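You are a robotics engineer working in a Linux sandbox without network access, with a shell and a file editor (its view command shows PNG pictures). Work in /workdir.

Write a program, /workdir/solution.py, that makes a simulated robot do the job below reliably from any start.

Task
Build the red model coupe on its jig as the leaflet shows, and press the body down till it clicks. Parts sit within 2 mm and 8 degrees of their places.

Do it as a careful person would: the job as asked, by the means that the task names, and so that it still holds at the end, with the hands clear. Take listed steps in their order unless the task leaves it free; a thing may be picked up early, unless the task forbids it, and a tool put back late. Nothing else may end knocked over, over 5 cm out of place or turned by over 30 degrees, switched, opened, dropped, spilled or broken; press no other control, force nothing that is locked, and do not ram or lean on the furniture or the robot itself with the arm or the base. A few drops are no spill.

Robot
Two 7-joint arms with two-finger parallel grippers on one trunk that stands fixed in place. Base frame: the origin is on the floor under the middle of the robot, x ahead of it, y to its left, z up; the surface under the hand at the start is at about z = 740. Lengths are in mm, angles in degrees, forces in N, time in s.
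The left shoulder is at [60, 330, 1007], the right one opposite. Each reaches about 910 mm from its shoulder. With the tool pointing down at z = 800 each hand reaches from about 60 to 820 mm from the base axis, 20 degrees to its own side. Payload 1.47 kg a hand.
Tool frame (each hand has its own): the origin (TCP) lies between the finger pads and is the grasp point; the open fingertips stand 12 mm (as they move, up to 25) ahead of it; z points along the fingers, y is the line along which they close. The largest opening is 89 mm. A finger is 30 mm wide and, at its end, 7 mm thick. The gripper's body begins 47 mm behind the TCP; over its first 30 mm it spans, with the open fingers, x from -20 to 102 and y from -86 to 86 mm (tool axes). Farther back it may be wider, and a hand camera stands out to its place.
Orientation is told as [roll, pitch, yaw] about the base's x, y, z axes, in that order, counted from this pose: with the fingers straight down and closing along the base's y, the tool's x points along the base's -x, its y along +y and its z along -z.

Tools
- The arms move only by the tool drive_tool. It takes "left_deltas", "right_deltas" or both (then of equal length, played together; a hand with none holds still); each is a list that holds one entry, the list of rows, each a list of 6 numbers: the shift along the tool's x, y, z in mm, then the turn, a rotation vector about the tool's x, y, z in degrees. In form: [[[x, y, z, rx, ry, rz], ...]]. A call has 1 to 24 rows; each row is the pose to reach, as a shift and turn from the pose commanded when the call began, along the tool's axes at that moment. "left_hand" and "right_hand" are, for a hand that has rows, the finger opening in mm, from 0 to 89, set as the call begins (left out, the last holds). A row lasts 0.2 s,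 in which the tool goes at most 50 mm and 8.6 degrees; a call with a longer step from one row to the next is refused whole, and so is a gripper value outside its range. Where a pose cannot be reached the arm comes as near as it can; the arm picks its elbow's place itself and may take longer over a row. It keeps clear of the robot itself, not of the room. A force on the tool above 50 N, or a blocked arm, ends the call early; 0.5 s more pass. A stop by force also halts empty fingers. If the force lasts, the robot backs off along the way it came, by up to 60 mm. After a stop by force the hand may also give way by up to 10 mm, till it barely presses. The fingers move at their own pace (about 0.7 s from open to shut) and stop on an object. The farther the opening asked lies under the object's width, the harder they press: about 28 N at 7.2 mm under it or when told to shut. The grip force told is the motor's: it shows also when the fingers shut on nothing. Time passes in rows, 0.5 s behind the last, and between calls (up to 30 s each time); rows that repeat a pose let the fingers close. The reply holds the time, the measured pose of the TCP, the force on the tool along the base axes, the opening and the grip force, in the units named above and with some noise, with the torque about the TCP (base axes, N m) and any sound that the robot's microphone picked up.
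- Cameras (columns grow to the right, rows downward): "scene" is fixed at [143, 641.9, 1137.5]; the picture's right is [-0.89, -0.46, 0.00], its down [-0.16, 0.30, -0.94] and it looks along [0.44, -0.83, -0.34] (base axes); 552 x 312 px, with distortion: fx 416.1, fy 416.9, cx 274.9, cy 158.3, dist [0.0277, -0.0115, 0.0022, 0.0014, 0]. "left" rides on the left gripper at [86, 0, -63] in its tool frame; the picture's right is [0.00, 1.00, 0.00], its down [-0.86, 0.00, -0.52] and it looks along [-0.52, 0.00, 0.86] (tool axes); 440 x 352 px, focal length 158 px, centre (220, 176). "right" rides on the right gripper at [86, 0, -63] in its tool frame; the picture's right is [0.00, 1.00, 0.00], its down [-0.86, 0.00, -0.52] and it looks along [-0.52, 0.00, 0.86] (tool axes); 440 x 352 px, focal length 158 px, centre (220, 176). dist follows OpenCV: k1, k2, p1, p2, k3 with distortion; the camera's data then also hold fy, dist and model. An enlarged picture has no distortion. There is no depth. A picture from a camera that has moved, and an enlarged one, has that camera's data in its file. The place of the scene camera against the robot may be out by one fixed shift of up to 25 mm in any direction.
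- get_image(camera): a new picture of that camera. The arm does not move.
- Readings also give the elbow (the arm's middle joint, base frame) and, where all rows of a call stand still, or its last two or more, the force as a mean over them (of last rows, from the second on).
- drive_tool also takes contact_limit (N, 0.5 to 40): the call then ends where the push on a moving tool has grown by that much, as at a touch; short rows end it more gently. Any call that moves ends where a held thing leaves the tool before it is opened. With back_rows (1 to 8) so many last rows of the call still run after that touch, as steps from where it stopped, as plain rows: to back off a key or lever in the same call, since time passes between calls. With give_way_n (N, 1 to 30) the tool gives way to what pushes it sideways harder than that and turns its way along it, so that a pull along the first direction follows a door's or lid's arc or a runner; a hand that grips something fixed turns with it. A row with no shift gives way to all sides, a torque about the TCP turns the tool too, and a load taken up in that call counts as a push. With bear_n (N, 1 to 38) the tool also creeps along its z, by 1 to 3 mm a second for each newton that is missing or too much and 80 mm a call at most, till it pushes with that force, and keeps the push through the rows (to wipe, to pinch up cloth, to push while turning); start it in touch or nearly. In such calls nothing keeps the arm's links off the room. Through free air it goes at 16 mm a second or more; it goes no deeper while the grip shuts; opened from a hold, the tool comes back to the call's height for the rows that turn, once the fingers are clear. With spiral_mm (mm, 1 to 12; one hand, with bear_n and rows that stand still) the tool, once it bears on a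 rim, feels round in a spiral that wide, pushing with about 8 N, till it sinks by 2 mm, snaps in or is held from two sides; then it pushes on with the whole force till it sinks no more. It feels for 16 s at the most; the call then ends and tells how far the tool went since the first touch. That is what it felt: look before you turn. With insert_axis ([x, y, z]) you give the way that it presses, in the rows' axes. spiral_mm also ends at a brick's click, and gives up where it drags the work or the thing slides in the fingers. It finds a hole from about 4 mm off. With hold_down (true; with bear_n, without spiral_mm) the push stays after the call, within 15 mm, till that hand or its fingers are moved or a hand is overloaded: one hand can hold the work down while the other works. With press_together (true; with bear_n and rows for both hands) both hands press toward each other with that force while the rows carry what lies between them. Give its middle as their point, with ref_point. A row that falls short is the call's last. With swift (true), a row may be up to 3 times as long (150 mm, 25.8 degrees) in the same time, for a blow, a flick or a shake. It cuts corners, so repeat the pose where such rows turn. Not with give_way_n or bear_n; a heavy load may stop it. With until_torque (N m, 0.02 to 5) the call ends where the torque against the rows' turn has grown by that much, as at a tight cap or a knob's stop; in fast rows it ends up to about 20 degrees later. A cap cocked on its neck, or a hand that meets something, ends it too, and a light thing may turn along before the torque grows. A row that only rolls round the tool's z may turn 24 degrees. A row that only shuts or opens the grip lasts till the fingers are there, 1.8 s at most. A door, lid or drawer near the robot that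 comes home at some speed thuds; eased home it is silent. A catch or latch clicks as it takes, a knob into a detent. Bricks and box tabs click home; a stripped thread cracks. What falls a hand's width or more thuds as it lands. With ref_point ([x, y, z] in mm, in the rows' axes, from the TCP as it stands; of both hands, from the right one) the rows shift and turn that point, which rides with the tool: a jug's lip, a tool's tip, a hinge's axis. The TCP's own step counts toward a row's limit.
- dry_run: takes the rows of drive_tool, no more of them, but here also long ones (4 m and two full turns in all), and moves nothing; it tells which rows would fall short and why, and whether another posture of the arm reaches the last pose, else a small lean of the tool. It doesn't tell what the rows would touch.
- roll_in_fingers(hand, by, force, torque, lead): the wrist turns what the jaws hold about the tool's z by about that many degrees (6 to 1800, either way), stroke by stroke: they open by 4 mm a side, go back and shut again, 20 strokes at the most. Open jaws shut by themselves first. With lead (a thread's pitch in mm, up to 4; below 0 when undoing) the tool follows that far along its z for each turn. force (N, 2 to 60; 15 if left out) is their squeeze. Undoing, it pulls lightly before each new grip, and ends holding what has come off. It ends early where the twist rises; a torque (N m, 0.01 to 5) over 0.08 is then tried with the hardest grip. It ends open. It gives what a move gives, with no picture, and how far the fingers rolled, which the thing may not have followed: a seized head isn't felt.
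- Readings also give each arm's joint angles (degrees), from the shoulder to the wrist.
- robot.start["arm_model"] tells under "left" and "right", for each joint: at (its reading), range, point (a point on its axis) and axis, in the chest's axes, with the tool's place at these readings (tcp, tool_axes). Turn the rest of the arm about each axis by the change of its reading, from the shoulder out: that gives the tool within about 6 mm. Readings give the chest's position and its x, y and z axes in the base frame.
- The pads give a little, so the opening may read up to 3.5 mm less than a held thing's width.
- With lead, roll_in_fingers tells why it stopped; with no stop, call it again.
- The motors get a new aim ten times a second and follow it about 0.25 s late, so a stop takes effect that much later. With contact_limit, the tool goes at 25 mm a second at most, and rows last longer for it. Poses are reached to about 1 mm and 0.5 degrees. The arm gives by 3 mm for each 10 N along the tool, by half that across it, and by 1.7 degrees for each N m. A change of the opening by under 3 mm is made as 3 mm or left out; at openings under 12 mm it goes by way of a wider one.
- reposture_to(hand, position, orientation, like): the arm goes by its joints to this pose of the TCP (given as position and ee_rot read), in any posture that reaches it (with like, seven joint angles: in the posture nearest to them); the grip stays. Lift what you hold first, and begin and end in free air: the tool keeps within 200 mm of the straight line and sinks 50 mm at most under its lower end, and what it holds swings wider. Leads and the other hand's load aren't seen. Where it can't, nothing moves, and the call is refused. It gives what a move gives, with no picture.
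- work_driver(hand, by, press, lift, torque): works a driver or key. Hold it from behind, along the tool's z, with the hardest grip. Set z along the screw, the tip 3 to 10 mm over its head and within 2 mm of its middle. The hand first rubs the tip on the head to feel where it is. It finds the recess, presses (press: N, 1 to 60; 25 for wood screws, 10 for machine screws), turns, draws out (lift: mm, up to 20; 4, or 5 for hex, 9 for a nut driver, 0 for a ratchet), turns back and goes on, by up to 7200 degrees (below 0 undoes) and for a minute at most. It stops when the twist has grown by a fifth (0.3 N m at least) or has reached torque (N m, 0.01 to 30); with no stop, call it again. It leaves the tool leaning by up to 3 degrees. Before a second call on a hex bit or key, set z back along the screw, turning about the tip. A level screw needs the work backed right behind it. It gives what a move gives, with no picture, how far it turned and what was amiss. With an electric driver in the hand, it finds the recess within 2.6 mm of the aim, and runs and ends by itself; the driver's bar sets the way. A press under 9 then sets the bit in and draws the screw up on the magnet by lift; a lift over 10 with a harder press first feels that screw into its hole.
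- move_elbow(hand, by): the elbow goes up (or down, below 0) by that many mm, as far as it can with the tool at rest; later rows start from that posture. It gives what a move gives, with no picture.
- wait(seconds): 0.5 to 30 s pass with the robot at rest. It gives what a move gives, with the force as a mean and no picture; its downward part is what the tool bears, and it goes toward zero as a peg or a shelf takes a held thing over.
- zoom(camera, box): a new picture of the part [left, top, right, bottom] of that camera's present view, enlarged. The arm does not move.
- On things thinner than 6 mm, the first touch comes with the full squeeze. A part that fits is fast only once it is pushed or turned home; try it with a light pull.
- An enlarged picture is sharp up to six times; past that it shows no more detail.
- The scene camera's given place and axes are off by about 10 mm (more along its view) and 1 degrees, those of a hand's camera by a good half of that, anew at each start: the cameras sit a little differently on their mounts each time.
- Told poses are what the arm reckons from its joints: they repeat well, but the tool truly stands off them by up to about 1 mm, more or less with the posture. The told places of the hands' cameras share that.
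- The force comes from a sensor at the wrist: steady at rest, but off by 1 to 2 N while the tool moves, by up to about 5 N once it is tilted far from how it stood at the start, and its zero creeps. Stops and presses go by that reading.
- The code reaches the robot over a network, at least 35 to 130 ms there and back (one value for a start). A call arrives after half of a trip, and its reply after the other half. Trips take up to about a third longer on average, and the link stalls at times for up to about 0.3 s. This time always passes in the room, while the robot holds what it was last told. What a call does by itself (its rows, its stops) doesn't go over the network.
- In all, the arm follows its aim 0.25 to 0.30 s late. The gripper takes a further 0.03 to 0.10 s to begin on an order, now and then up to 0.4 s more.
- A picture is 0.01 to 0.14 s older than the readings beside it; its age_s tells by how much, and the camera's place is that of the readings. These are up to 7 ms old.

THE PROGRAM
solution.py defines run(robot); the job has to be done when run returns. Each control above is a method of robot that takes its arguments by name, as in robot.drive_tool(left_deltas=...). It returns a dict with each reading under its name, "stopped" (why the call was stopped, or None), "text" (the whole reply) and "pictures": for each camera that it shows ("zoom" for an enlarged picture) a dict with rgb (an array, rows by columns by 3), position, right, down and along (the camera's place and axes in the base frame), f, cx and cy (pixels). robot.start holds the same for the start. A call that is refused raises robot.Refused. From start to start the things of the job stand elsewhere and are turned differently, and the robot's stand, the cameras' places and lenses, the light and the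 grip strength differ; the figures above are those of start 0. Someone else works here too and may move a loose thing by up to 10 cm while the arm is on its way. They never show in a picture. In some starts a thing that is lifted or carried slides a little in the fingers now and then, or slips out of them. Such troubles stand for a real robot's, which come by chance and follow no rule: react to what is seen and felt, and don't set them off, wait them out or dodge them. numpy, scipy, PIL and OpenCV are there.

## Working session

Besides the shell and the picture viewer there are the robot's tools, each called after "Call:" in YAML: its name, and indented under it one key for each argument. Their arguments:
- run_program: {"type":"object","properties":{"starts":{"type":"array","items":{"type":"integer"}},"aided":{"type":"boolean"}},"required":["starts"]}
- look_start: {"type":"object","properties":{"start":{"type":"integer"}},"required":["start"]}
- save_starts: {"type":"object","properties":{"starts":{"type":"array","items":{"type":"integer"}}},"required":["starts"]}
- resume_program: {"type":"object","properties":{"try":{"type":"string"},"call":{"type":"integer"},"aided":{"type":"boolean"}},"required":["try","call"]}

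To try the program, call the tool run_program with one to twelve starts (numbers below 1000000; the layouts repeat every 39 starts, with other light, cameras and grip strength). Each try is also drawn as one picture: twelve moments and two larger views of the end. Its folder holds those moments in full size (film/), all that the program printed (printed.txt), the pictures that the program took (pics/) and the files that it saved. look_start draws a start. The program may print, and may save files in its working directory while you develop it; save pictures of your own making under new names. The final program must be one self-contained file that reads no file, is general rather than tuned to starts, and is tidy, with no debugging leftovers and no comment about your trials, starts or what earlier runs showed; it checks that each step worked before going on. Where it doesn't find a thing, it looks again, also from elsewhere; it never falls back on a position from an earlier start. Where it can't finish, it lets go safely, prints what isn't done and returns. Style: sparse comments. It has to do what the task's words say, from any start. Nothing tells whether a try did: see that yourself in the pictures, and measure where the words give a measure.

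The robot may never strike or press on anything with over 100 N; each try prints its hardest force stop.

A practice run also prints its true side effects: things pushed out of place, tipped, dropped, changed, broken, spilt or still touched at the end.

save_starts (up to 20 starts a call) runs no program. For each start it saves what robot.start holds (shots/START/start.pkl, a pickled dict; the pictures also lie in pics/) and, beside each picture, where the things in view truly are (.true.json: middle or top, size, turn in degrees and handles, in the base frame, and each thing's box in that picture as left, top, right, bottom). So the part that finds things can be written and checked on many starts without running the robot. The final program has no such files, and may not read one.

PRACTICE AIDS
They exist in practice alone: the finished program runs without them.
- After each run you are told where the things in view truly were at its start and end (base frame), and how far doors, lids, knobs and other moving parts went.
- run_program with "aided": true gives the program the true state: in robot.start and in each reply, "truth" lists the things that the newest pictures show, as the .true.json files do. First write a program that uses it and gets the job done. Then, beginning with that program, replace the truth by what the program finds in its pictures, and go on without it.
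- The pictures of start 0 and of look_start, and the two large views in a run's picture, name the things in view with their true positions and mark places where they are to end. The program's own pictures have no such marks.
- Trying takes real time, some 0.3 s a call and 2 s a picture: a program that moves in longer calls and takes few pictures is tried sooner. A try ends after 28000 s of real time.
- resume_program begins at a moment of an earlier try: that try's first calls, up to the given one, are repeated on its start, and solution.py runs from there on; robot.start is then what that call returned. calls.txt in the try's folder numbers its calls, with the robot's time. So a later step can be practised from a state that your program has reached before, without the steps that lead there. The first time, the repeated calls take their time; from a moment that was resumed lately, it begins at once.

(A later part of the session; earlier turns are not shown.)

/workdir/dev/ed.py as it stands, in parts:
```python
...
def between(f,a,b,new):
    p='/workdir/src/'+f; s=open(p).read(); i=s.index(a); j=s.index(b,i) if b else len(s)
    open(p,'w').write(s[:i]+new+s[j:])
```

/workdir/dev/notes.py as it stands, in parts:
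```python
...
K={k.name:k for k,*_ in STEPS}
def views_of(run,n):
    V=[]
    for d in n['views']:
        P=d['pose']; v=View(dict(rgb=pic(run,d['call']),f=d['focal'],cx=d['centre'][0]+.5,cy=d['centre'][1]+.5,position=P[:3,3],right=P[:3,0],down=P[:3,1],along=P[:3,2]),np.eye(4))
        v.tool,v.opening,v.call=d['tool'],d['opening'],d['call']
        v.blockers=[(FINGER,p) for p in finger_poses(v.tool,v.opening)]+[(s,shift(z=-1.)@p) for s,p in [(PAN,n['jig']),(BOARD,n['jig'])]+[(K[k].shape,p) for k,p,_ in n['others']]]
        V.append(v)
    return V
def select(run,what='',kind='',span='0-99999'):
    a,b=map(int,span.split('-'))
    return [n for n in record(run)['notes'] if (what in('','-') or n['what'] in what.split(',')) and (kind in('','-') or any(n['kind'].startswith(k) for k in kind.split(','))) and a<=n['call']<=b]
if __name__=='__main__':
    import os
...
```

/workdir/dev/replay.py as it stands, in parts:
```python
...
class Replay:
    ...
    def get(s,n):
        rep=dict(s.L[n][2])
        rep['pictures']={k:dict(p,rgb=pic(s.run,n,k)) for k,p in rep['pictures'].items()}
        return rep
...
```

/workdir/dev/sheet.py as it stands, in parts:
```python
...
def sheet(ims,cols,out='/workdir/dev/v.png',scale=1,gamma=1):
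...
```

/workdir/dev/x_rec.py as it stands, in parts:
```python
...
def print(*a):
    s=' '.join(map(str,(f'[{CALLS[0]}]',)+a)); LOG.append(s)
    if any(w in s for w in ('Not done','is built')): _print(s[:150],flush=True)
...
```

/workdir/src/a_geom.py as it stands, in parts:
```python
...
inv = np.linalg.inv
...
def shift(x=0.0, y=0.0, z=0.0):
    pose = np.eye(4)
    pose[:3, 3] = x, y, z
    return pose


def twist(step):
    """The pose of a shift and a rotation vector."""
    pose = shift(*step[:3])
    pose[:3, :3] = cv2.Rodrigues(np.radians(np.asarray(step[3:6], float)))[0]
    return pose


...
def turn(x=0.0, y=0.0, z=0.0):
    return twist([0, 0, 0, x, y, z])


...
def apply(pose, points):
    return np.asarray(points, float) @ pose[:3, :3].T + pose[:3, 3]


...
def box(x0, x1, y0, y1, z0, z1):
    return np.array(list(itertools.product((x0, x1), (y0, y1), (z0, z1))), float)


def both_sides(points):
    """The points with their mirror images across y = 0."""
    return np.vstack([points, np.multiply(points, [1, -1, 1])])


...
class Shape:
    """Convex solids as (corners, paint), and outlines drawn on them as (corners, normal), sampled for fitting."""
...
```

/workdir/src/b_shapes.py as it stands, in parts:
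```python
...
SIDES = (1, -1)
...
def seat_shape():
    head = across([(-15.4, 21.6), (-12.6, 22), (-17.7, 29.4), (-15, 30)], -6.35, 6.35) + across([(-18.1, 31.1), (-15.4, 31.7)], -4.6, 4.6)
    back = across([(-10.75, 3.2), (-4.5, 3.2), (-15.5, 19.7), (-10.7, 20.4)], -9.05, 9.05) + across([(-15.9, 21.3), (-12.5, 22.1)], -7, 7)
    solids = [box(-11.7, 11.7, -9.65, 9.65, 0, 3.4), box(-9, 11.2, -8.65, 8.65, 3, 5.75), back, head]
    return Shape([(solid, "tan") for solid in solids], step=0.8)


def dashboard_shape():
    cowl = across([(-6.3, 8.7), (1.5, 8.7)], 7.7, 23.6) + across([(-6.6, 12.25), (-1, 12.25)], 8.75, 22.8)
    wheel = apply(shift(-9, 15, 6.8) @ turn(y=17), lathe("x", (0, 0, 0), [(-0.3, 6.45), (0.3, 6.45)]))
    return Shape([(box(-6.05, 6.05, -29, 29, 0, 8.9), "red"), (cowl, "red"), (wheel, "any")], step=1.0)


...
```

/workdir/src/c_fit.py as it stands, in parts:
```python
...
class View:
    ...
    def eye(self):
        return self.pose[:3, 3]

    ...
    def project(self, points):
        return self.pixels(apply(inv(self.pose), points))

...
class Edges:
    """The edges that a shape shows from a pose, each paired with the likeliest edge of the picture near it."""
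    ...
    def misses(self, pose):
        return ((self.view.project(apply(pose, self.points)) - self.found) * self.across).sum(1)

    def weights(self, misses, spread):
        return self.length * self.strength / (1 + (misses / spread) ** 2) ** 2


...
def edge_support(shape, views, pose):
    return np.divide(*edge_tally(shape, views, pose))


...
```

View /workdir/dev/v.png

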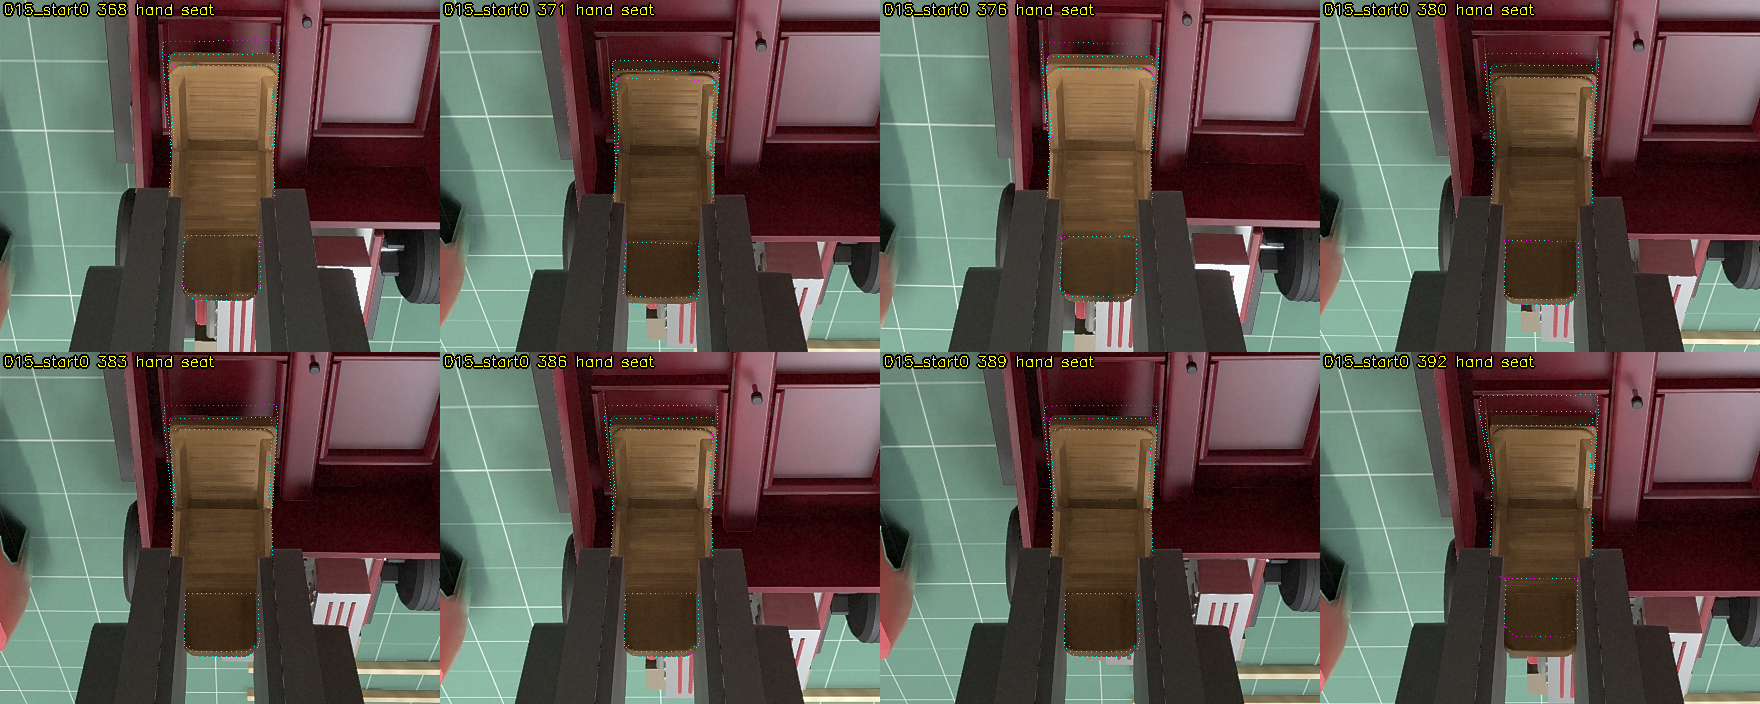

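```bash
cd /workdir && sed -n '/^\[181\]/,/^\[275\]/p' runs/015_start3/log.txt | cut -c1-250; cat src/a_geom.py | sed -n '60,180p'; sed -n 1,75p src/b_shapes.py; cat dev/shapefit.py
```

```text
[181] check engin [ 0.1  0.1  0.6 -0.   0.4  0.2] 0.61 base [ 0.4 -0.   0.1]
[181] ===== plenum
[190] examine plenum [364 364  99  99   9] 0.73 [670.1  79.1 753.8] 0
[190]   pick left cost 0.8 own 0.8 direct 0.0 w30 lean 0 roll 0
[193] pre [-0.3 -0.2 -0. ] 0.04
[193] Trying again: the plenum has moved.
[193] ===== plenum
[203] examine plenum [ -80 -106 -109 -117 -128] 0.16 [674.4  76.5 753.5] 169
[252] survey body692,-94 tub721,-408 dash542,-415 spar705,-323 seat498,-285 seat485,-71 wing619,-360 sile620,28 plen622,153 plen687,36
[260] examine plenum [382 382 117  16   0] 0.75 [687.2  37.1 753.8] 0
[260]   pick left cost 1.0 own 0.9 direct 0.0 w30 lean 0 roll 0
[263] pre [-0.  -0.3  0. ] 0.78
[266] grip 30.0 30.1 [0.1 0.5 0.2] [0.2 0.4 0. ]
[270] sight [ 1.1 -0.4  0. ] 101 0.57
[271] hand [-0.  -0.  -0.4] [-0.  -1.  -0.2] 0.77
[275] hand [-0.   0.   0.1] [-0.   0.4 -0.1] 0.73
    return v / np.maximum(norm(v, axis=-1, keepdims=True), 1e-9)


def angle(a, b):
    return float(np.degrees(np.arccos(np.clip(unit(a) @ unit(b), -1, 1))))


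def heading(v):
    return np.degrees(np.arctan2(v[..., 1], v[..., 0]))


def box(x0, x1, y0, y1, z0, z1):
    return np.array(list(itertools.product((x0, x1), (y0, y1), (z0, z1))), float)


def both_sides(points):
    """The points with their mirror images across y = 0."""
    return np.vstack([points, np.multiply(points, [1, -1, 1])])


def lathe(axis, centre, profile, facets=24):
    """A round solid; the profile holds (place along the axis, radius) pairs."""
    a = np.arange(facets) * 2 * np.pi / facets
    points = np.vstack([np.c_[np.full(facets, h), r * np.cos(a), r * np.sin(a)] for h, r in profile])
    return np.roll(points, "xyz".index(axis), axis=1) + centre


# The ranges of log(red / green), log(green / blue) and log brightness against the mat's
PAINTS = dict(black=((-0.1, 0.1), (-0.1, 0.12), (-9, 0.1)), steel=((-0.2, 0.2), (-0.1, 0.2), (-0.6, 9)),
              bronze=((-0.2, 0.17), (0.0, 0.45), (-0.7, 9)), red=((0.4, 9), (-0.4, 0.2), (-9, 9)),
              tan=((0.25, 0.6), (0.3, 1.0), (-9, 9)), yellow=((-0.05, 0.22), (0.48, 9), (-0.5, 9)), any=((-9, 9),) * 3)
MAT_TRAITS, WOOD_TRAITS = (-0.33, 0.15, 0.0), (0.12, 0.22, 0.4)


class Shape:
    """Convex solids as (corners, paint), and outlines drawn on them as (corners, normal), sampled for fitting."""

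    def __init__(self, solids, outlines=(), step=1.2):
        self.solids = [np.asarray(corners, float) for corners, _ in solids]
        self.corners = np.vstack(self.solids + [corners for corners, _ in outlines])
        low, high = self.corners.min(0), self.corners.max(0)
        self.middle = (low + high) / 2
        self.radius = norm(self.corners - self.middle, axis=1).max()
        hulls = [ConvexHull(corners) for corners in self.solids]
        planes = [np.unique(hull.equations.round(5), axis=0) for hull in hulls]
        self.planes = np.vstack(planes).astype(np.float32)
        self.first_plane = np.cumsum([0] + [len(p) for p in planes[:-1]])
        paints = [paint for _, paint in solids]
        self._sample_edges(hulls, paints, outlines, step)
        self._sample_skin(hulls, paints, 1.5 * step)
        self.cloud = np.vstack([self.points[self.sharp], self.skin[::2], self.points[~self.sharp][::3]])

    def _sample_edges(self, hulls, paints, outlines, step):
        edges, base = [], 0
        for hull, paint in zip(hulls, paints):
            normals = hull.equations[:, :3]
            for i, k in itertools.product(range(len(normals)), range(3)):
                j = hull.neighbors[i, k]
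                if paint and i < j and normals[i] @ normals[j] < 0.99999:
                    a, b = np.delete(hull.simplices[i], k) + base
                    edges.append((a, b, normals[i], normals[j], normals[i] @ normals[j] < 0.6))
            base += len(hull.points)
        for corners, normal in outlines:
            n, normal = len(corners), unit(np.array(normal, float))
            edges += [(base + i, base + (i + 1) % n, normal, normal, True) for i in range(n if n > 2 else 1)]
            base += n
        a, b, left, right, sharp = (np.array(column) for column in zip(*edges))
        length = norm(self.corners[b] - self.corners[a], axis=1)
        counts = np.floor(length / step + 0.5).astype(int)
        edge = np.repeat(np.arange(len(counts)), counts)
        share = np.concatenate([(np.arange(n) + 0.5) / n for n in counts])[:, None]
        points = self.corners[a[edge]] * (1 - share) + self.corners[b[edge]] * share
        probes = (left + right, left - right / 2, right - left / 2)
        bare = np.all([self.distance(points + 0.12 * probe[edge]) > 0.02 for probe in probes], axis=0)
        drawn = a[edge] >= sum(map(len, self.solids))
        bare |= drawn
        edge = edge[bare]
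        self.ends, self.share = (a[edge], b[edge]), share[bare]  #DEV
        self.points = points[bare]
        self.lifted = self.points + 1.5 * left[edge] * drawn[bare, None]
        self.tangents = unit(self.corners[b[edge]] - self.corners[a[edge]])
        self.left, self.right, self.sharp = left[edge], right[edge], sharp[edge]

    def _sample_skin(self, hulls, paints, step):
        triangles = np.vstack([hull.points[hull.simplices] for hull in hulls])
        normals = np.vstack([hull.equations[:, :3] for hull in hulls])
        paint = np.concatenate([[list(PAINTS).index(p or "any")] * len(hull.simplices) for hull, p in zip(hulls, paints)])
        area = np.cumsum(norm(np.cross(triangles[:, 1] - triangles[:, 0], triangles[:, 2] - triangles[:, 0]), axis=1)) / 2
        face = np.searchsorted(area, np.arange(0, area[-1], step ** 2))
        rng = np.random.default_rng(0)
        face = rng.permutation(face)
        points = np.einsum("nk,nkd->nd", rng.dirichlet([1, 1, 1], len(face)), triangles[face])
        bare = self.distance(points + 0.05 * normals[face]) > 0.02
        self.skin, self.normals, self.paint = points[bare], normals[face][bare], paint[face][bare]

    def distance(self, points):
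        """How far the points lie outside, at least; below zero inside."""
        heights = np.asarray(points, np.float32) @ self.planes[:, :3].T + self.planes[:, 3]
        return np.maximum.reduceat(heights, self.first_plane, axis=1).min(1)

    def hides(self, points, eye, margin=-0.03):
        """Which of the points have this shape between them and the eye."""
        near = np.asarray(points, np.float32) @ self.planes[:, :3].T + self.planes[:, 3] - margin
        far = (self.planes[:, :3] @ eye + self.planes[:, 3] - margin).astype(np.float32)
        cut = near / np.where(near == far, 1e-9, near - far)
        enters = np.maximum.reduceat(np.where(near > 0, np.where(far > 0, 2, cut), 0), self.first_plane, axis=1)
        leaves = np.minimum.reduceat(np.where((near <= 0) & (far > 0), cut, 1), self.first_plane, axis=1)
        return (enters < leaves).any(1)

    def edges_seen(self, eye, most=400):
        sight = unit(eye - self.points)
        a, b = (sight * self.left).sum(1), (sight * self.right).sum(1)
        seen = np.flatnonzero(np.where(self.sharp, np.maximum(a, b) > 0.12, a * b < 0))
        if len(seen) > most:
            seen = seen[np.linspace(0, len(seen) - 1, most).astype(int)]
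        return seen[~self.hides(self.lifted[seen], eye)]

    def skin_seen(self, eye, most=200):
        facing = (unit(eye - self.skin) * self.normals).sum(1)
        seen = np.flatnonzero(facing > 0.15 + 0.8 * (np.arange(len(facing)) % 8) / 8)[:most]
        return seen[~self.hides(self.skin[seen], eye)]
from a_geom import *  #DEV

# ---------------------------------------------------------------- the kit's shapes (x forward, y left, z up)

SIDES = (1, -1)
TABLE_HEIGHT = 740.0
MAT_Z, TABLE_Z = -17.8, -27.8  # from the top of the floor pan
BOARD_BOUNDS = np.array([[-294.1, -99.9], [295.9, 180.1]])
LEAFLET_HALF_WIDTH, LEAFLET_SLOPE = 212.0, 0.544


def beyond_board(points):
    """How far points, in the jig's frame, lie outside the board along its x and y."""
    return np.maximum(BOARD_BOUNDS[0] - points[..., :2], points[..., :2] - BOARD_BOUNDS[1])


def peg(x, y, z, height=5.7, radius=1.5):
    return lathe("z", (x, y, z), [(-0.3, radius), (0.61 * height, radius), (height, 0.3 * radius)], 12)


def across(section, y0, y1):
    """A section in x and z, drawn out along y."""
    return [(x, y, z) for x, z in section for y in (y0, y1)]


def loop(half):
    return np.vstack([half, np.multiply(half, [1, -1, 1])[::-1]])


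def pan_shape():
    solids = [both_sides([(x, y, z) for x, y in ((-90, 27), (84.8, 27), (92.4, 20)) for z in (-1.6, 0)]),
              box(-32, 38, -34.75, 34.75, -1.9, 0), box(-32, 38, -39.4, 39.4, -3.15, -1.9),
              box(-33.2, -31.3, -12, 12, -0.5, 3.2), box(37.3, 39.2, -12, 12, -0.5, 3.2), peg(75, 0, 0, 8.6, 2.1)]
    solids += [peg(x, y, 0, 7, 1.7) for x, y in ((-82, 10), (-82, -4), (-66, 7), (-40, 0))]
    jaw = np.array([(1.75, -0.5), (1.75, 6.3), (3.95, 8.9), (4.9, 8.9), (4.9, -0.5)])
    for side in SIDES:
        for x in (-51, 56):
            solids += [across(jaw * [way, 1] + [x, 0], 23.1 * side, 26.9 * side) for way in SIDES]
            solids.append(box(x - 2, x + 2, 23.1 * side, 26.9 * side, -0.5, 2.65))
        for x in (-19, 21):
            solids.append([(x + dx, y * side, z) for dx in (-6, 6) for y, z in ((32.9, -0.5), (32.9, 5), (34.7, 1.6), (34.7, -0.5))])
    return Shape([(solid, "black") for solid in solids] + [(box(-87, 87, -22, 22, MAT_Z, -1), None)])


def axle_shape():
    tyre = np.array([(28.5, 11.75), (29.9, 13), (37.1, 13), (38.5, 11.75)])
    solids = [(lathe("y", (0, 0, 0), tyre * [side, 1], 32), "black") for side in SIDES]
    solids.append((lathe("y", (0, 0, 0), [(-30, 1.5), (30, 1.5)], 12), "steel"))
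    return Shape(solids, [(lathe("y", (0, 0, 0), [(38.5 * side, 8.85)]), (0, side, 0)) for side in SIDES])


def engine_shape():
    solids = [(box(-17.9, 17.9, -17.9, 17.9, 7.85, 14.5), "steel"), (box(6.2, 18.3, -12, 12, 0, 8), "steel"),
              (box(-18.3, -1.2, -12, 12, 0, 8), "steel"), (lathe("x", (0, 0, 10.9), [(17, 3.2), (19.6, 3.2)], 16), "black")]
    for side in SIDES:
        solids.append((box(-14.6, 14.6, 17 * side, 20.35 * side, 9.3, 13.8), "red"))
        solids += [(peg(x, 10 * side, 14.5), "steel") for x in (-8.65, 9.35)]
    return Shape(solids, step=1.0)


def plenum_shape():
    ribs = [(box(-12.05, 12.05, y - 0.44, y + 0.44, 8, 9.1), "red") for y in (-2.4, 0, 2.4)]
    return Shape([(box(-15.05, 15.05, -5.55, 5.55, 0, 9), "steel")] + ribs, step=0.8)


def silencer_shape():
    pipes = [(lathe("x", (0, y, 4.9), [(-5, 1.55), (-7.4, 1.55)], 12), "steel") for y in (-17.6, -8.05, 8.05, 17.6)]
    return Shape([(box(-5.55, 5.55, -21.05, 21.05, 0, 12), "bronze")] + pipes, step=0.8)


def spare_shape():
    tyre = lathe("z", (0, 0, 0), [(0, 10.1), (1, 11), (7.2, 11), (8, 10.2)], 32)
    return Shape([(tyre, "black"), (lathe("z", (0, 0, 0), [(7, 7.05), (8.1, 7.05)]), "yellow")], step=0.8)


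from ortho import *
from c_fit import *
def view(i):
    v=View(L[i]['pic'],np.eye(4)); v.pose=C[i]; v.id=i; return v
class NS(dict):
    __getattr__=dict.__getitem__
def shapefit(make,par,views,pose,reaches=(2,1.5,1,.8,.6,.5,.4,.4),slack=(2,2,.01,.01,.01,2),ps=1.0,step=.7,quiet=False):
    names=list(par); p0=np.array([par[k] for k in names],float); n=len(p0)
    x=np.zeros(n+6); sl=np.r_[np.full(n,ps),slack]
    def parts(x):
        r=make(NS(zip(names,p0+x[:n]))); return r if isinstance(r,tuple) else (r,[])
    def corners(x):
        s,o=parts(x); return np.vstack([np.array(c,float) for c,_ in list(s)+list(o)])
    for reach in reaches:
        sh=Shape(*parts(x),step=step)
        def world(x):
            c=corners(x); return apply(nudge(pose,x[n:]),c[sh.ends[0]]*(1-sh.share)+c[sh.ends[1]]*sh.share)
        W=[world(x)]+[world(x+d) for d in .01*np.eye(n+6)]
        terms=[]
        for v in views:
            e=Edges(sh,v,nudge(pose,x[n:]),reach,3000)
            M=np.array([((v.project(w[e.index])-e.found)*e.across).sum(1) for w in W])
            terms.append((e,M[0],(M[1:]-M[0]).T/.01))
        ch=np.zeros(n+6)
        for share in(.9,.6,.4,.3):
            A=np.diag(sl**-2.);b=-x/sl**2
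            for e,mi,J in terms:
                sp=max(share*reach*e.scale,1); w=J.T*e.weights(mi+J@ch,sp)/(1+.3*sp**2); A=A+w@J; b=b-w@mi
            ch=np.linalg.solve(A,b)
        x=x+ch
    sh=Shape(*parts(x),step=step); T=nudge(pose,x[n:])
    if not quiet:
        print(', '.join(f'{k}={v:.2f}' for k,v in zip(names,p0+x[:n])))
        print('  pose',T[:3,3].round(2),Rotation.from_matrix(T[:3,:3]).as_euler('xyz',degrees=True).round(2),'support',round(edge_support(sh,views,T),2))
    return sh,T
def overlay(v,items,gamma=.6,s=1,flip=True):
    im=(255*(v.rgb/255.)**gamma).astype('u1'); im=cv2.resize(im,None,fx=s,fy=s,interpolation=cv2.INTER_CUBIC)
    for sh,T in items:
        e=Edges(sh,v,T,.6,3000); px=(v.project(apply(T,e.points))+.5)*s-.5
        ok=e.weights(e.offset,max(.6*e.scale,2))/np.maximum(e.length,1e-3)>.2
        for q,o in zip(px,ok): im[int(round(q[1])):int(round(q[1]))+1+(s>1.4),int(round(q[0])):int(round(q[0]))+1+(s>1.4)]=(0,255,255) if o else (255,0,255)
    return np.ascontiguousarray(im[::-1,::-1]) if flip else im
def peg(x,y,z,h=6.5,r=1.7,cone=2.4,tip=.5): return lathe('z',(x,y,z),[(-.3,r),(h-cone,r),(h,tip)],12)
ims=[]
def do(n,make,par,T,show,V=None,slack=(2,2,.01,.01,.01,2),**k):
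    print(n); V=V or [view(i) for i in idx(n)]
    r=make(NS(par)); sh=Shape(*(r if isinstance(r,tuple) else (r,[])))
    T=refine(sh,V,T,(3,3,2,2,1),slack)
    sh,T=shapefit(make,par,V,T,quiet=True,slack=slack,**k)
    for rep in range(2):
        for v in V:
            T2=refine(sh,[v],T,(1.5,1,.6,.4),(.3,.3,.3,.001,.001,.001)); v.pose=T@inv(T2)@v.pose
        sh,T=shapefit(make,par,V,T,slack=slack,quiet=rep==0,**k)
    ims.extend(overlay(v,[(sh,T)]) for v in V if v.id in show); return T
```

```bash
cd /workdir/dev && cat > crop.py <<'E'
"""crop.py RUNS what kind [span]: tight crops"""
from notes import *
import os
def crop(v,shape,pose,size=330,raw=False,text=None):
    px=v.project(apply(pose,shape.corners)); c=(px.min(0)+px.max(0))/2; h=np.ptp(px,axis=0).max()/2*1.15; s=size/2/h
    M=np.array([[s,0,size/2-s*c[0]],[0,s,size/2-s*c[1]]])
    im=cv2.warpAffine((255*(v.rgb/255.)**.7).astype('u1'),M,(size,size),flags=cv2.INTER_CUBIC)
    if not raw:
        e=Edges(shape,v,pose,.6,3000); q=v.project(apply(pose,e.points))*s+M[:,2]
        ok=e.weights(e.offset,max(.6*e.scale,2))/np.maximum(e.length,1e-3)>.2
        for p,o in zip(q.round().astype(int),ok): im[p[1]:p[1]+2,p[0]:p[0]+2]=(0,255,255) if o else (255,0,255)
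    if text: cv2.putText(im,text,(3,14),0,.45,(0,0,0),3); cv2.putText(im,text,(3,14),0,.45,(255,255,0),1)
    return im
if __name__=='__main__':
    ims=[]
    for run in sys.argv[1].split(','):
        for n in select(run,*sys.argv[2:]):
            for v in views_of(run,n)[:int(os.environ.get('NV',9))]:
                ims.append(crop(v,K[n['kind']].shape,n['pose'],int(os.environ.get('S',330)),os.environ.get('RAW'),f"{run[-2:]} {v.call} {n['what']}"))
    print(len(ims)); sheet(ims[:int(os.environ.get('N',15))],int(os.environ.get('C',5)))
E
S=400 C=4 N=12 python3 crop.py 015_start0,015_start3 examine seat
```

```text
15
```

View /workdir/dev/v.png

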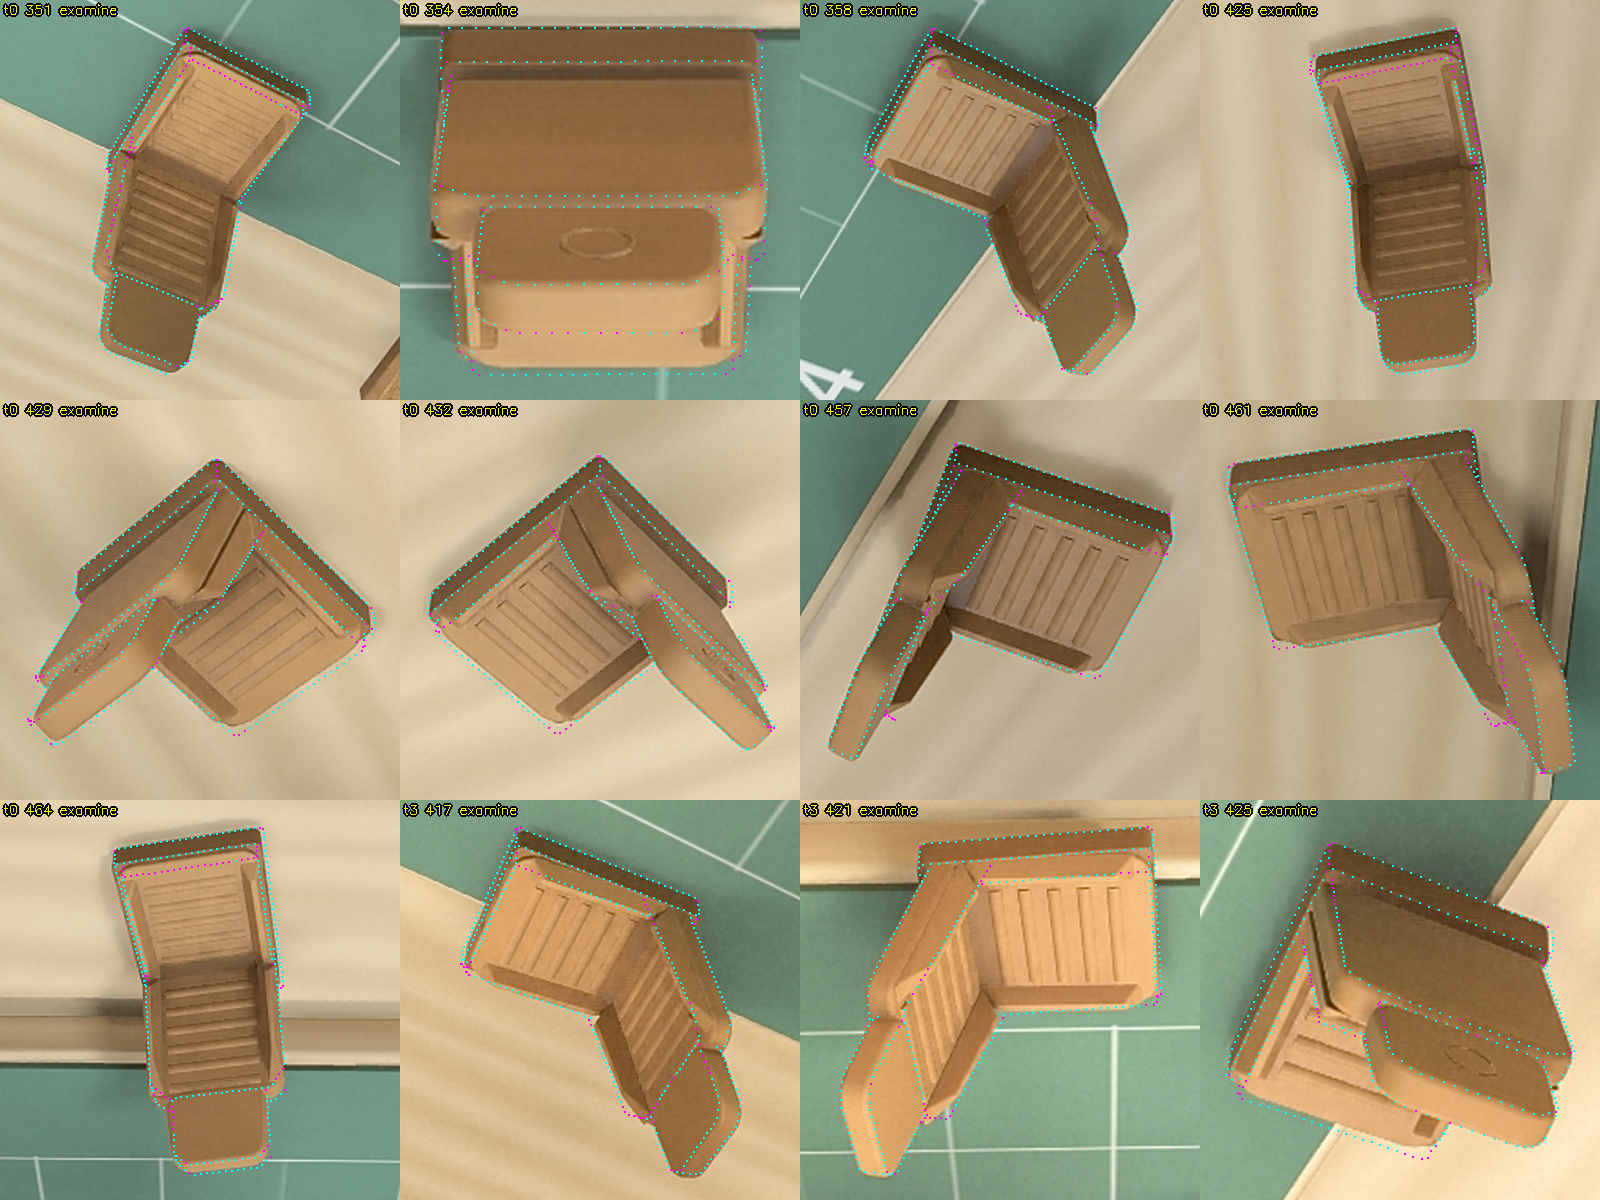

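```bash
cd /workdir/dev && cat > mfit.py <<'E'
from crop import *
class NS(dict): __getattr__=dict.__getitem__
def mfit(make,par,items,reaches=(1,.8,.6,.5,.4,.4,.35,.35),ps=.7,step=.8,vs=.25):
    """items: [views,pose]; joint fit of shape numbers, a pose per item, a shift per view"""
    names=list(par); p0=np.array([par[k] for k in names],float); n=len(p0); x=np.zeros(n)
    def parts(x):
        r=make(NS(zip(names,p0+x))); return r if isinstance(r,tuple) else (r,[])
    def corners(x):
        s,o=parts(x); return np.vstack([np.array(c,float) for c,_ in list(s)+list(o)])
    Y=[np.zeros(6+3*len(V)) for V,_ in items]
    def pose(T,y,j): return shift(*y[6+3*j:9+3*j])@T@twist(y[:6])
    for reach in reaches:
        sh=Shape(*parts(x),step=step)
        def pts(x):
            c=corners(x); return c[sh.ends[0]]*(1-sh.share)+c[sh.ends[1]]*sh.share
        W=[pts(x+d) for d in .01*np.eye(n)]; A=np.eye(n)/ps**2; b=-x/ps**2; back=[]
        for (V,T),y in zip(items,Y):
            m=len(y); sl=np.r_[[3]*6,[vs]*(m-6)]; H=np.zeros((n+m,n+m)); g=np.zeros(n+m); H[n:,n:]+=np.diag(30*sl**-2.); g[n:]-=30*y/sl**2
            for j,v in enumerate(V):
                P=pose(T,y,j); e=Edges(sh,v,P,reach,900); mi=e.misses(P)
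                J=np.array([((v.project(apply(P,w[e.index]))-e.found)*e.across).sum(1)-mi for w in W]+[e.misses(pose(T,y+d,j))-mi for d in .01*np.eye(m)]).T/.01
                sp=max(.6*reach*e.scale,1); w=J.T*e.weights(mi,sp)/(1+.3*sp**2); H+=w@J; g-=w@mi
            Ki=np.linalg.inv(H[n:,n:]); A+=H[:n,:n]-H[:n,n:]@Ki@H[n:,:n]; b+=g[:n]-H[:n,n:]@Ki@g[n:]; back.append((Ki,H[n:,:n],g[n:]))
        dx=np.linalg.solve(A,b); x=x+dx
        for y,(Ki,B,g) in zip(Y,back): y+=Ki@(g-B@dx)
    sh=Shape(*parts(x),step=step)
    print(', '.join(f'{k}={v:.2f}' for k,v in zip(names,p0+x)))
    out=[(v,pose(T,y,j)) for (V,T),y in zip(items,Y) for j,v in enumerate(V)]
    print('support',np.mean([edge_support(sh,[v],P) for v,P in out]).round(3),'mean move',np.mean([y[:6] for y in Y],0).round(2))
    return sh,out
def gather(runs,what,kind): return [(views_of(r,n),n['pose']) for r in runs for n in select(r,what,kind)]
R15=['015_start%d'%s for s in(0,3,6,8)]
E
cat > t21.py <<'E'
from mfit import *
def mirror(p): return [np.multiply(p,[1,s,1]) for s in(1,-1)]
def make(p):
    lean=shift(p.lx,0,3.4)@turn(y=-p.la)
    def slab(sec,a,b): return both_sides([(x,y,z) for x,y in sec for z in(a,b)])
    base=slab([(-p.bx,p.by-.6),(-p.bx+.6,p.by),(p.bx-.6,p.by),(p.bx,p.by-.6)],0,p.bz)
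    cush=slab([(-9,p.cy),(p.cx-p.cr,p.cy),(p.cx,p.cy-p.cr)],3,p.cz)
    bol=[(x,y,p.cz-.1) for x in(-7,p.b1) for y in(p.b2,p.b3)]+[(x,y,p.b7) for x in(-7,p.b4) for y in(p.b5,p.b5+.6)]
    back=apply(lean,both_sides([(x,y,z) for z,y in[(-.5,p.ky),(p.kz-p.kr,p.ky),(p.kz,p.ky-p.kr)] for x in(0,p.kx)]))
    head=apply(lean,both_sides([(x,y,z) for z,y in[(p.kz-.2,p.hy),(p.hz-p.hr,p.hy),(p.hz,p.hy-p.hr)] for x in(p.h0,p.h1)]))
    wing=apply(lean,[(p.kx-.1,y,z) for z in(0,p.w1) for y in(p.w2,p.w3)]+[(p.w7,y,z) for z in(0,p.w4) for y in(p.w5,p.w5+.6)])
    return [(s,'tan') for s in[base,cush,back,head]+mirror(bol)+mirror(wing)]
par=dict(bx=11.7,by=9.65,bz=3.4,cx=11.2,cy=8.9,cr=1.8,cz=4.5,b1=9.5,b2=6.2,b3=8.8,b4=8,b5=7.8,b7=6,lx=-10.8,la=15.7,ky=9.05,kz=18.8,kr=1.7,kx=3.4,hy=6.35,hz=28.6,hr=1.7,h0=.4,h1=3.2,w1=17,w2=6.2,w3=8.8,w4=15.5,w5=7.8,w7=5.4)
sh,out=mfit(make,par,gather(R15,'examine,pre','seat'))
sheet([crop(v,sh,P,400) for v,P in out[::4][:12]],4)
E
time python3 t21.py
```

```text
bx=11.69, by=9.67, bz=3.21, cx=11.52, cy=9.13, cr=1.45, cz=4.46, b1=9.79, b2=6.58, b3=9.65, b4=8.36, b5=7.91, b7=5.78, lx=-10.43, la=16.88, ky=9.22, kz=18.22, kr=1.41, kx=2.93, hy=6.42, hz=28.46, hr=1.65, h0=0.75, h1=3.48, w1=17.00, w2=7.23, w3=9.19, w4=13.51, w5=7.96, w7=5.28
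support 0.652 mean move [ 0.05 -0.02  0.12 -0.1  -0.18 -0.  ]
real	0m2.831s
user	0m4.792s
sys	0m0.144s
```

View /workdir/dev/v.png

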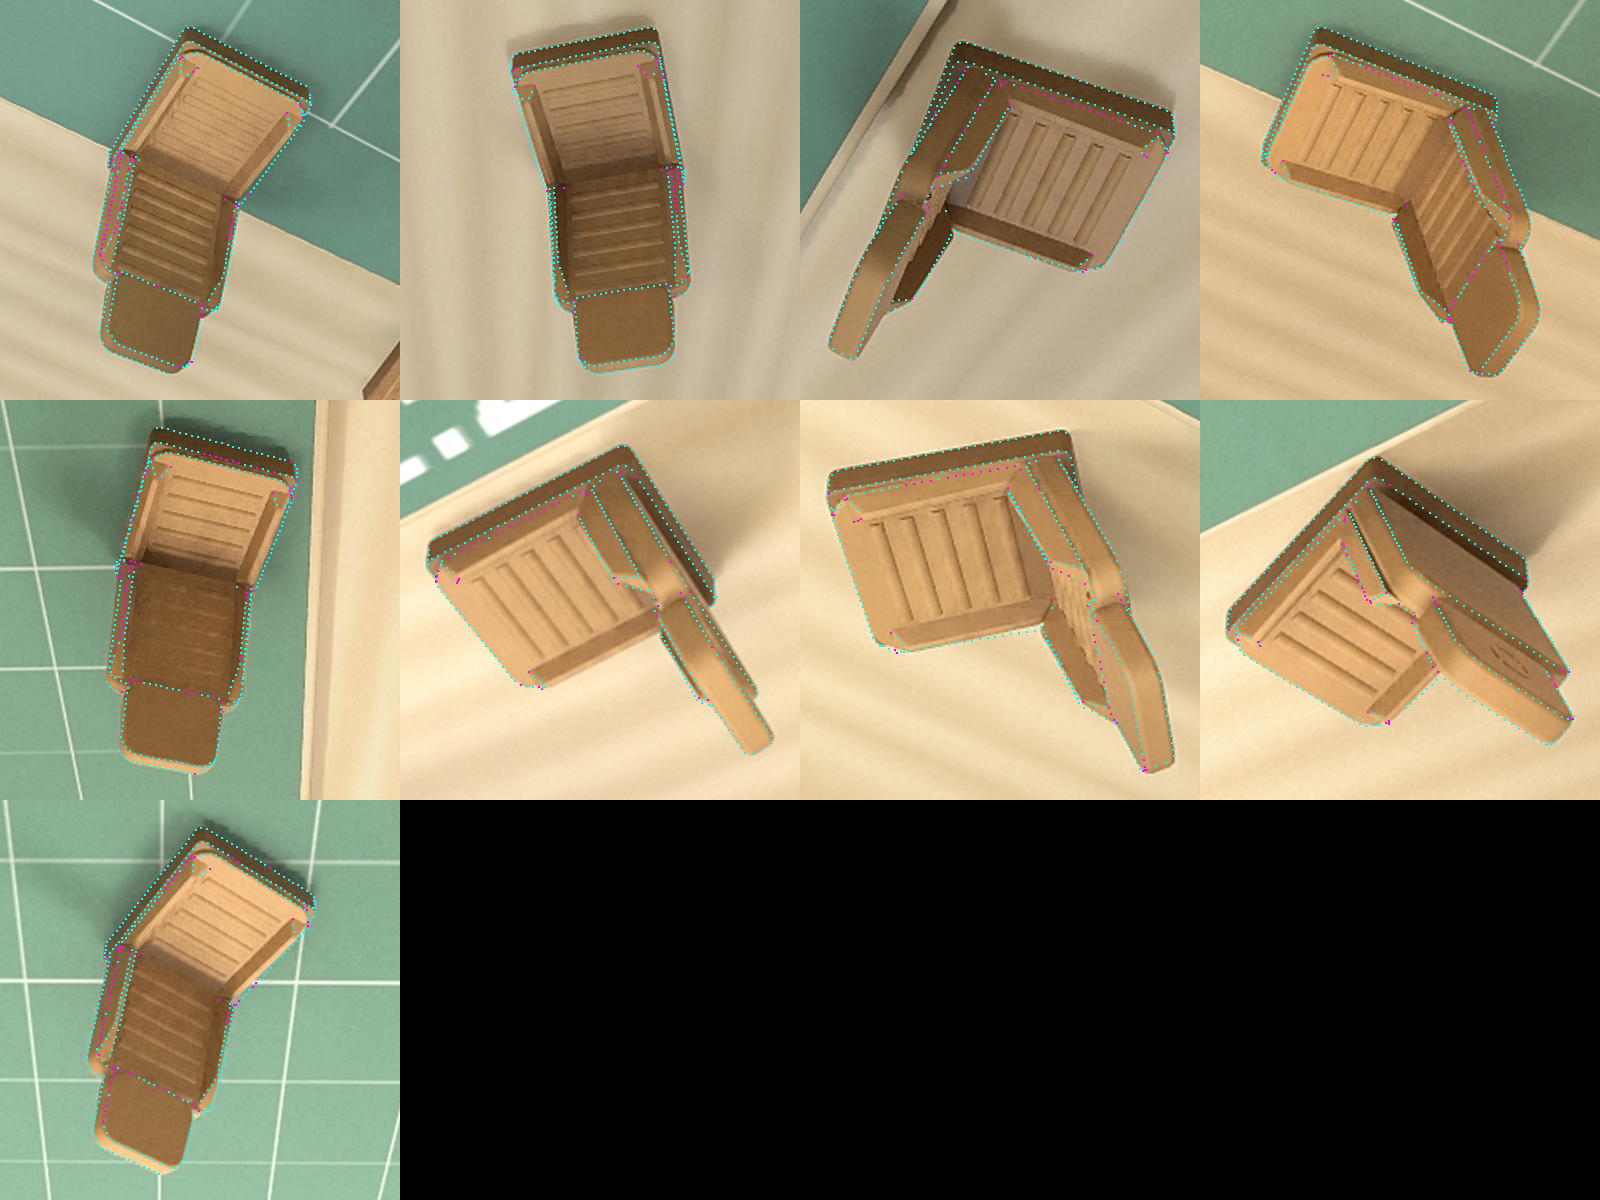

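```bash
cd /workdir && cat > dev/e.py <<'E'
from ed import *
between('src/b_shapes.py','def seat_shape():','def dashboard_shape','''def seat_shape():
    base = both_sides([(x * end, y, z) for x, y in ((11.1, 9.67), (11.7, 9.07)) for end in SIDES for z in (0, 3.25)])
    cushion = both_sides([(x, y, z) for x, y in ((-9, 9.1), (10.05, 9.1), (11.5, 7.65)) for z in (3, 4.5)])
    bolster = np.vstack([box(-7, 9.8, 6.6, 9.4, 4.4, 4.4), box(-7, 8.35, 7.9, 8.5, 5.8, 5.8)])
    lean = shift(-10.43, 0, 3.45) @ turn(y=-16.9)
    back = both_sides([(x, y, z) for y, z in ((9.2, -0.5), (9.2, 16.8), (7.8, 18.2)) for x in (0, 2.95)])
    head = both_sides([(x, y, z) for y, z in ((6.4, 18), (6.4, 26.8), (4.75, 28.45)) for x in (0.75, 3.5)])
    flank = np.vstack([box(2.85, 2.85, 7.2, 9.2, 0, 17), box(5.3, 5.3, 7.95, 8.55, 0, 13.5)])
    solids = [base, cushion, apply(lean, back), apply(lean, head)]
    solids += [solid * [1, side, 1] for solid in (bolster, apply(lean, flank)) for side in SIDES]
    return Shape([(solid, "tan") for solid in solids], step=0.8)


''')
E
cat dev/ed.py; python3 dev/e.py; grep -n -A3 "step=0.8)$" src/b_shapes.py | sed -n '/tan/,+4p'; cd dev; cat > t22.py <<'E'
from mfit import *
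ims=[]
for k in ('engine','plenum','silencer','dashboard','wing'):
    it=gather(R15,'examine',k); it=[i for i in it if edge_support(K[k].shape,i[0],i[1])>.4]
    ims+=[crop(it[j%len(it)][0][j%3],K[k].shape,it[j%len(it)][1],350) for j in range(5)]
sheet(ims,5)
E
python3 t22.py
```

```text
def sub(f,a,b,n=1):
    p=f if f.startswith('/') else '/workdir/src/'+f; s=open(p).read()
    assert s.count(a)>=1,('missing',f,a[:70])
    assert n!=1 or s.count(a)==1,('many',f,a[:70])
    open(p,'w').write(s.replace(a,b))
def between(f,a,b,new):
    p='/workdir/src/'+f; s=open(p).read(); i=s.index(a); j=s.index(b,i) if b else len(s)
    open(p,'w').write(s[:i]+new+s[j:])
88:    return Shape([(solid, "tan") for solid in solids], step=0.8)
89-
90-
91-def dashboard_shape():Traceback (most recent call last):
  File "/workdir/dev/e.py", line 2, in <module>
    between('src/b_shapes.py','def seat_shape():','def dashboard_shape','''def seat_shape():
    ~~~~~~~^^^^^^^^^^^^^^^^^^^^^^^^^^^^^^^^^^^^^^^^^^^^^^^^^^^^^^^^^^^^^^^^^^^^^^^^^^^^^^^^^
        base = both_sides([(x * end, y, z) for x, y in ((11.1, 9.67), (11.7, 9.07)) for end in SIDES for z in (0, 3.25)])
        ^^^^^^^^^^^^^^^^^^^^^^^^^^^^^^^^^^^^^^^^^^^^^^^^^^^^^^^^^^^^^^^^^^^^^^^^^^^^^^^^^^^^^^^^^^^^^^^^^^^^^^^^^^^^^^^^^
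    ...<10 lines>...
    
    
    ''')
    ^^^^
  File "/workdir/dev/ed.py", line 7, in between
    p='/workdir/src/'+f; s=open(p).read(); i=s.index(a); j=s.index(b,i) if b else len(s)
                           ~~~~^^^
FileNotFoundError: [Errno 2] No such file or directory: '/workdir/src/src/b_shapes.py'
```

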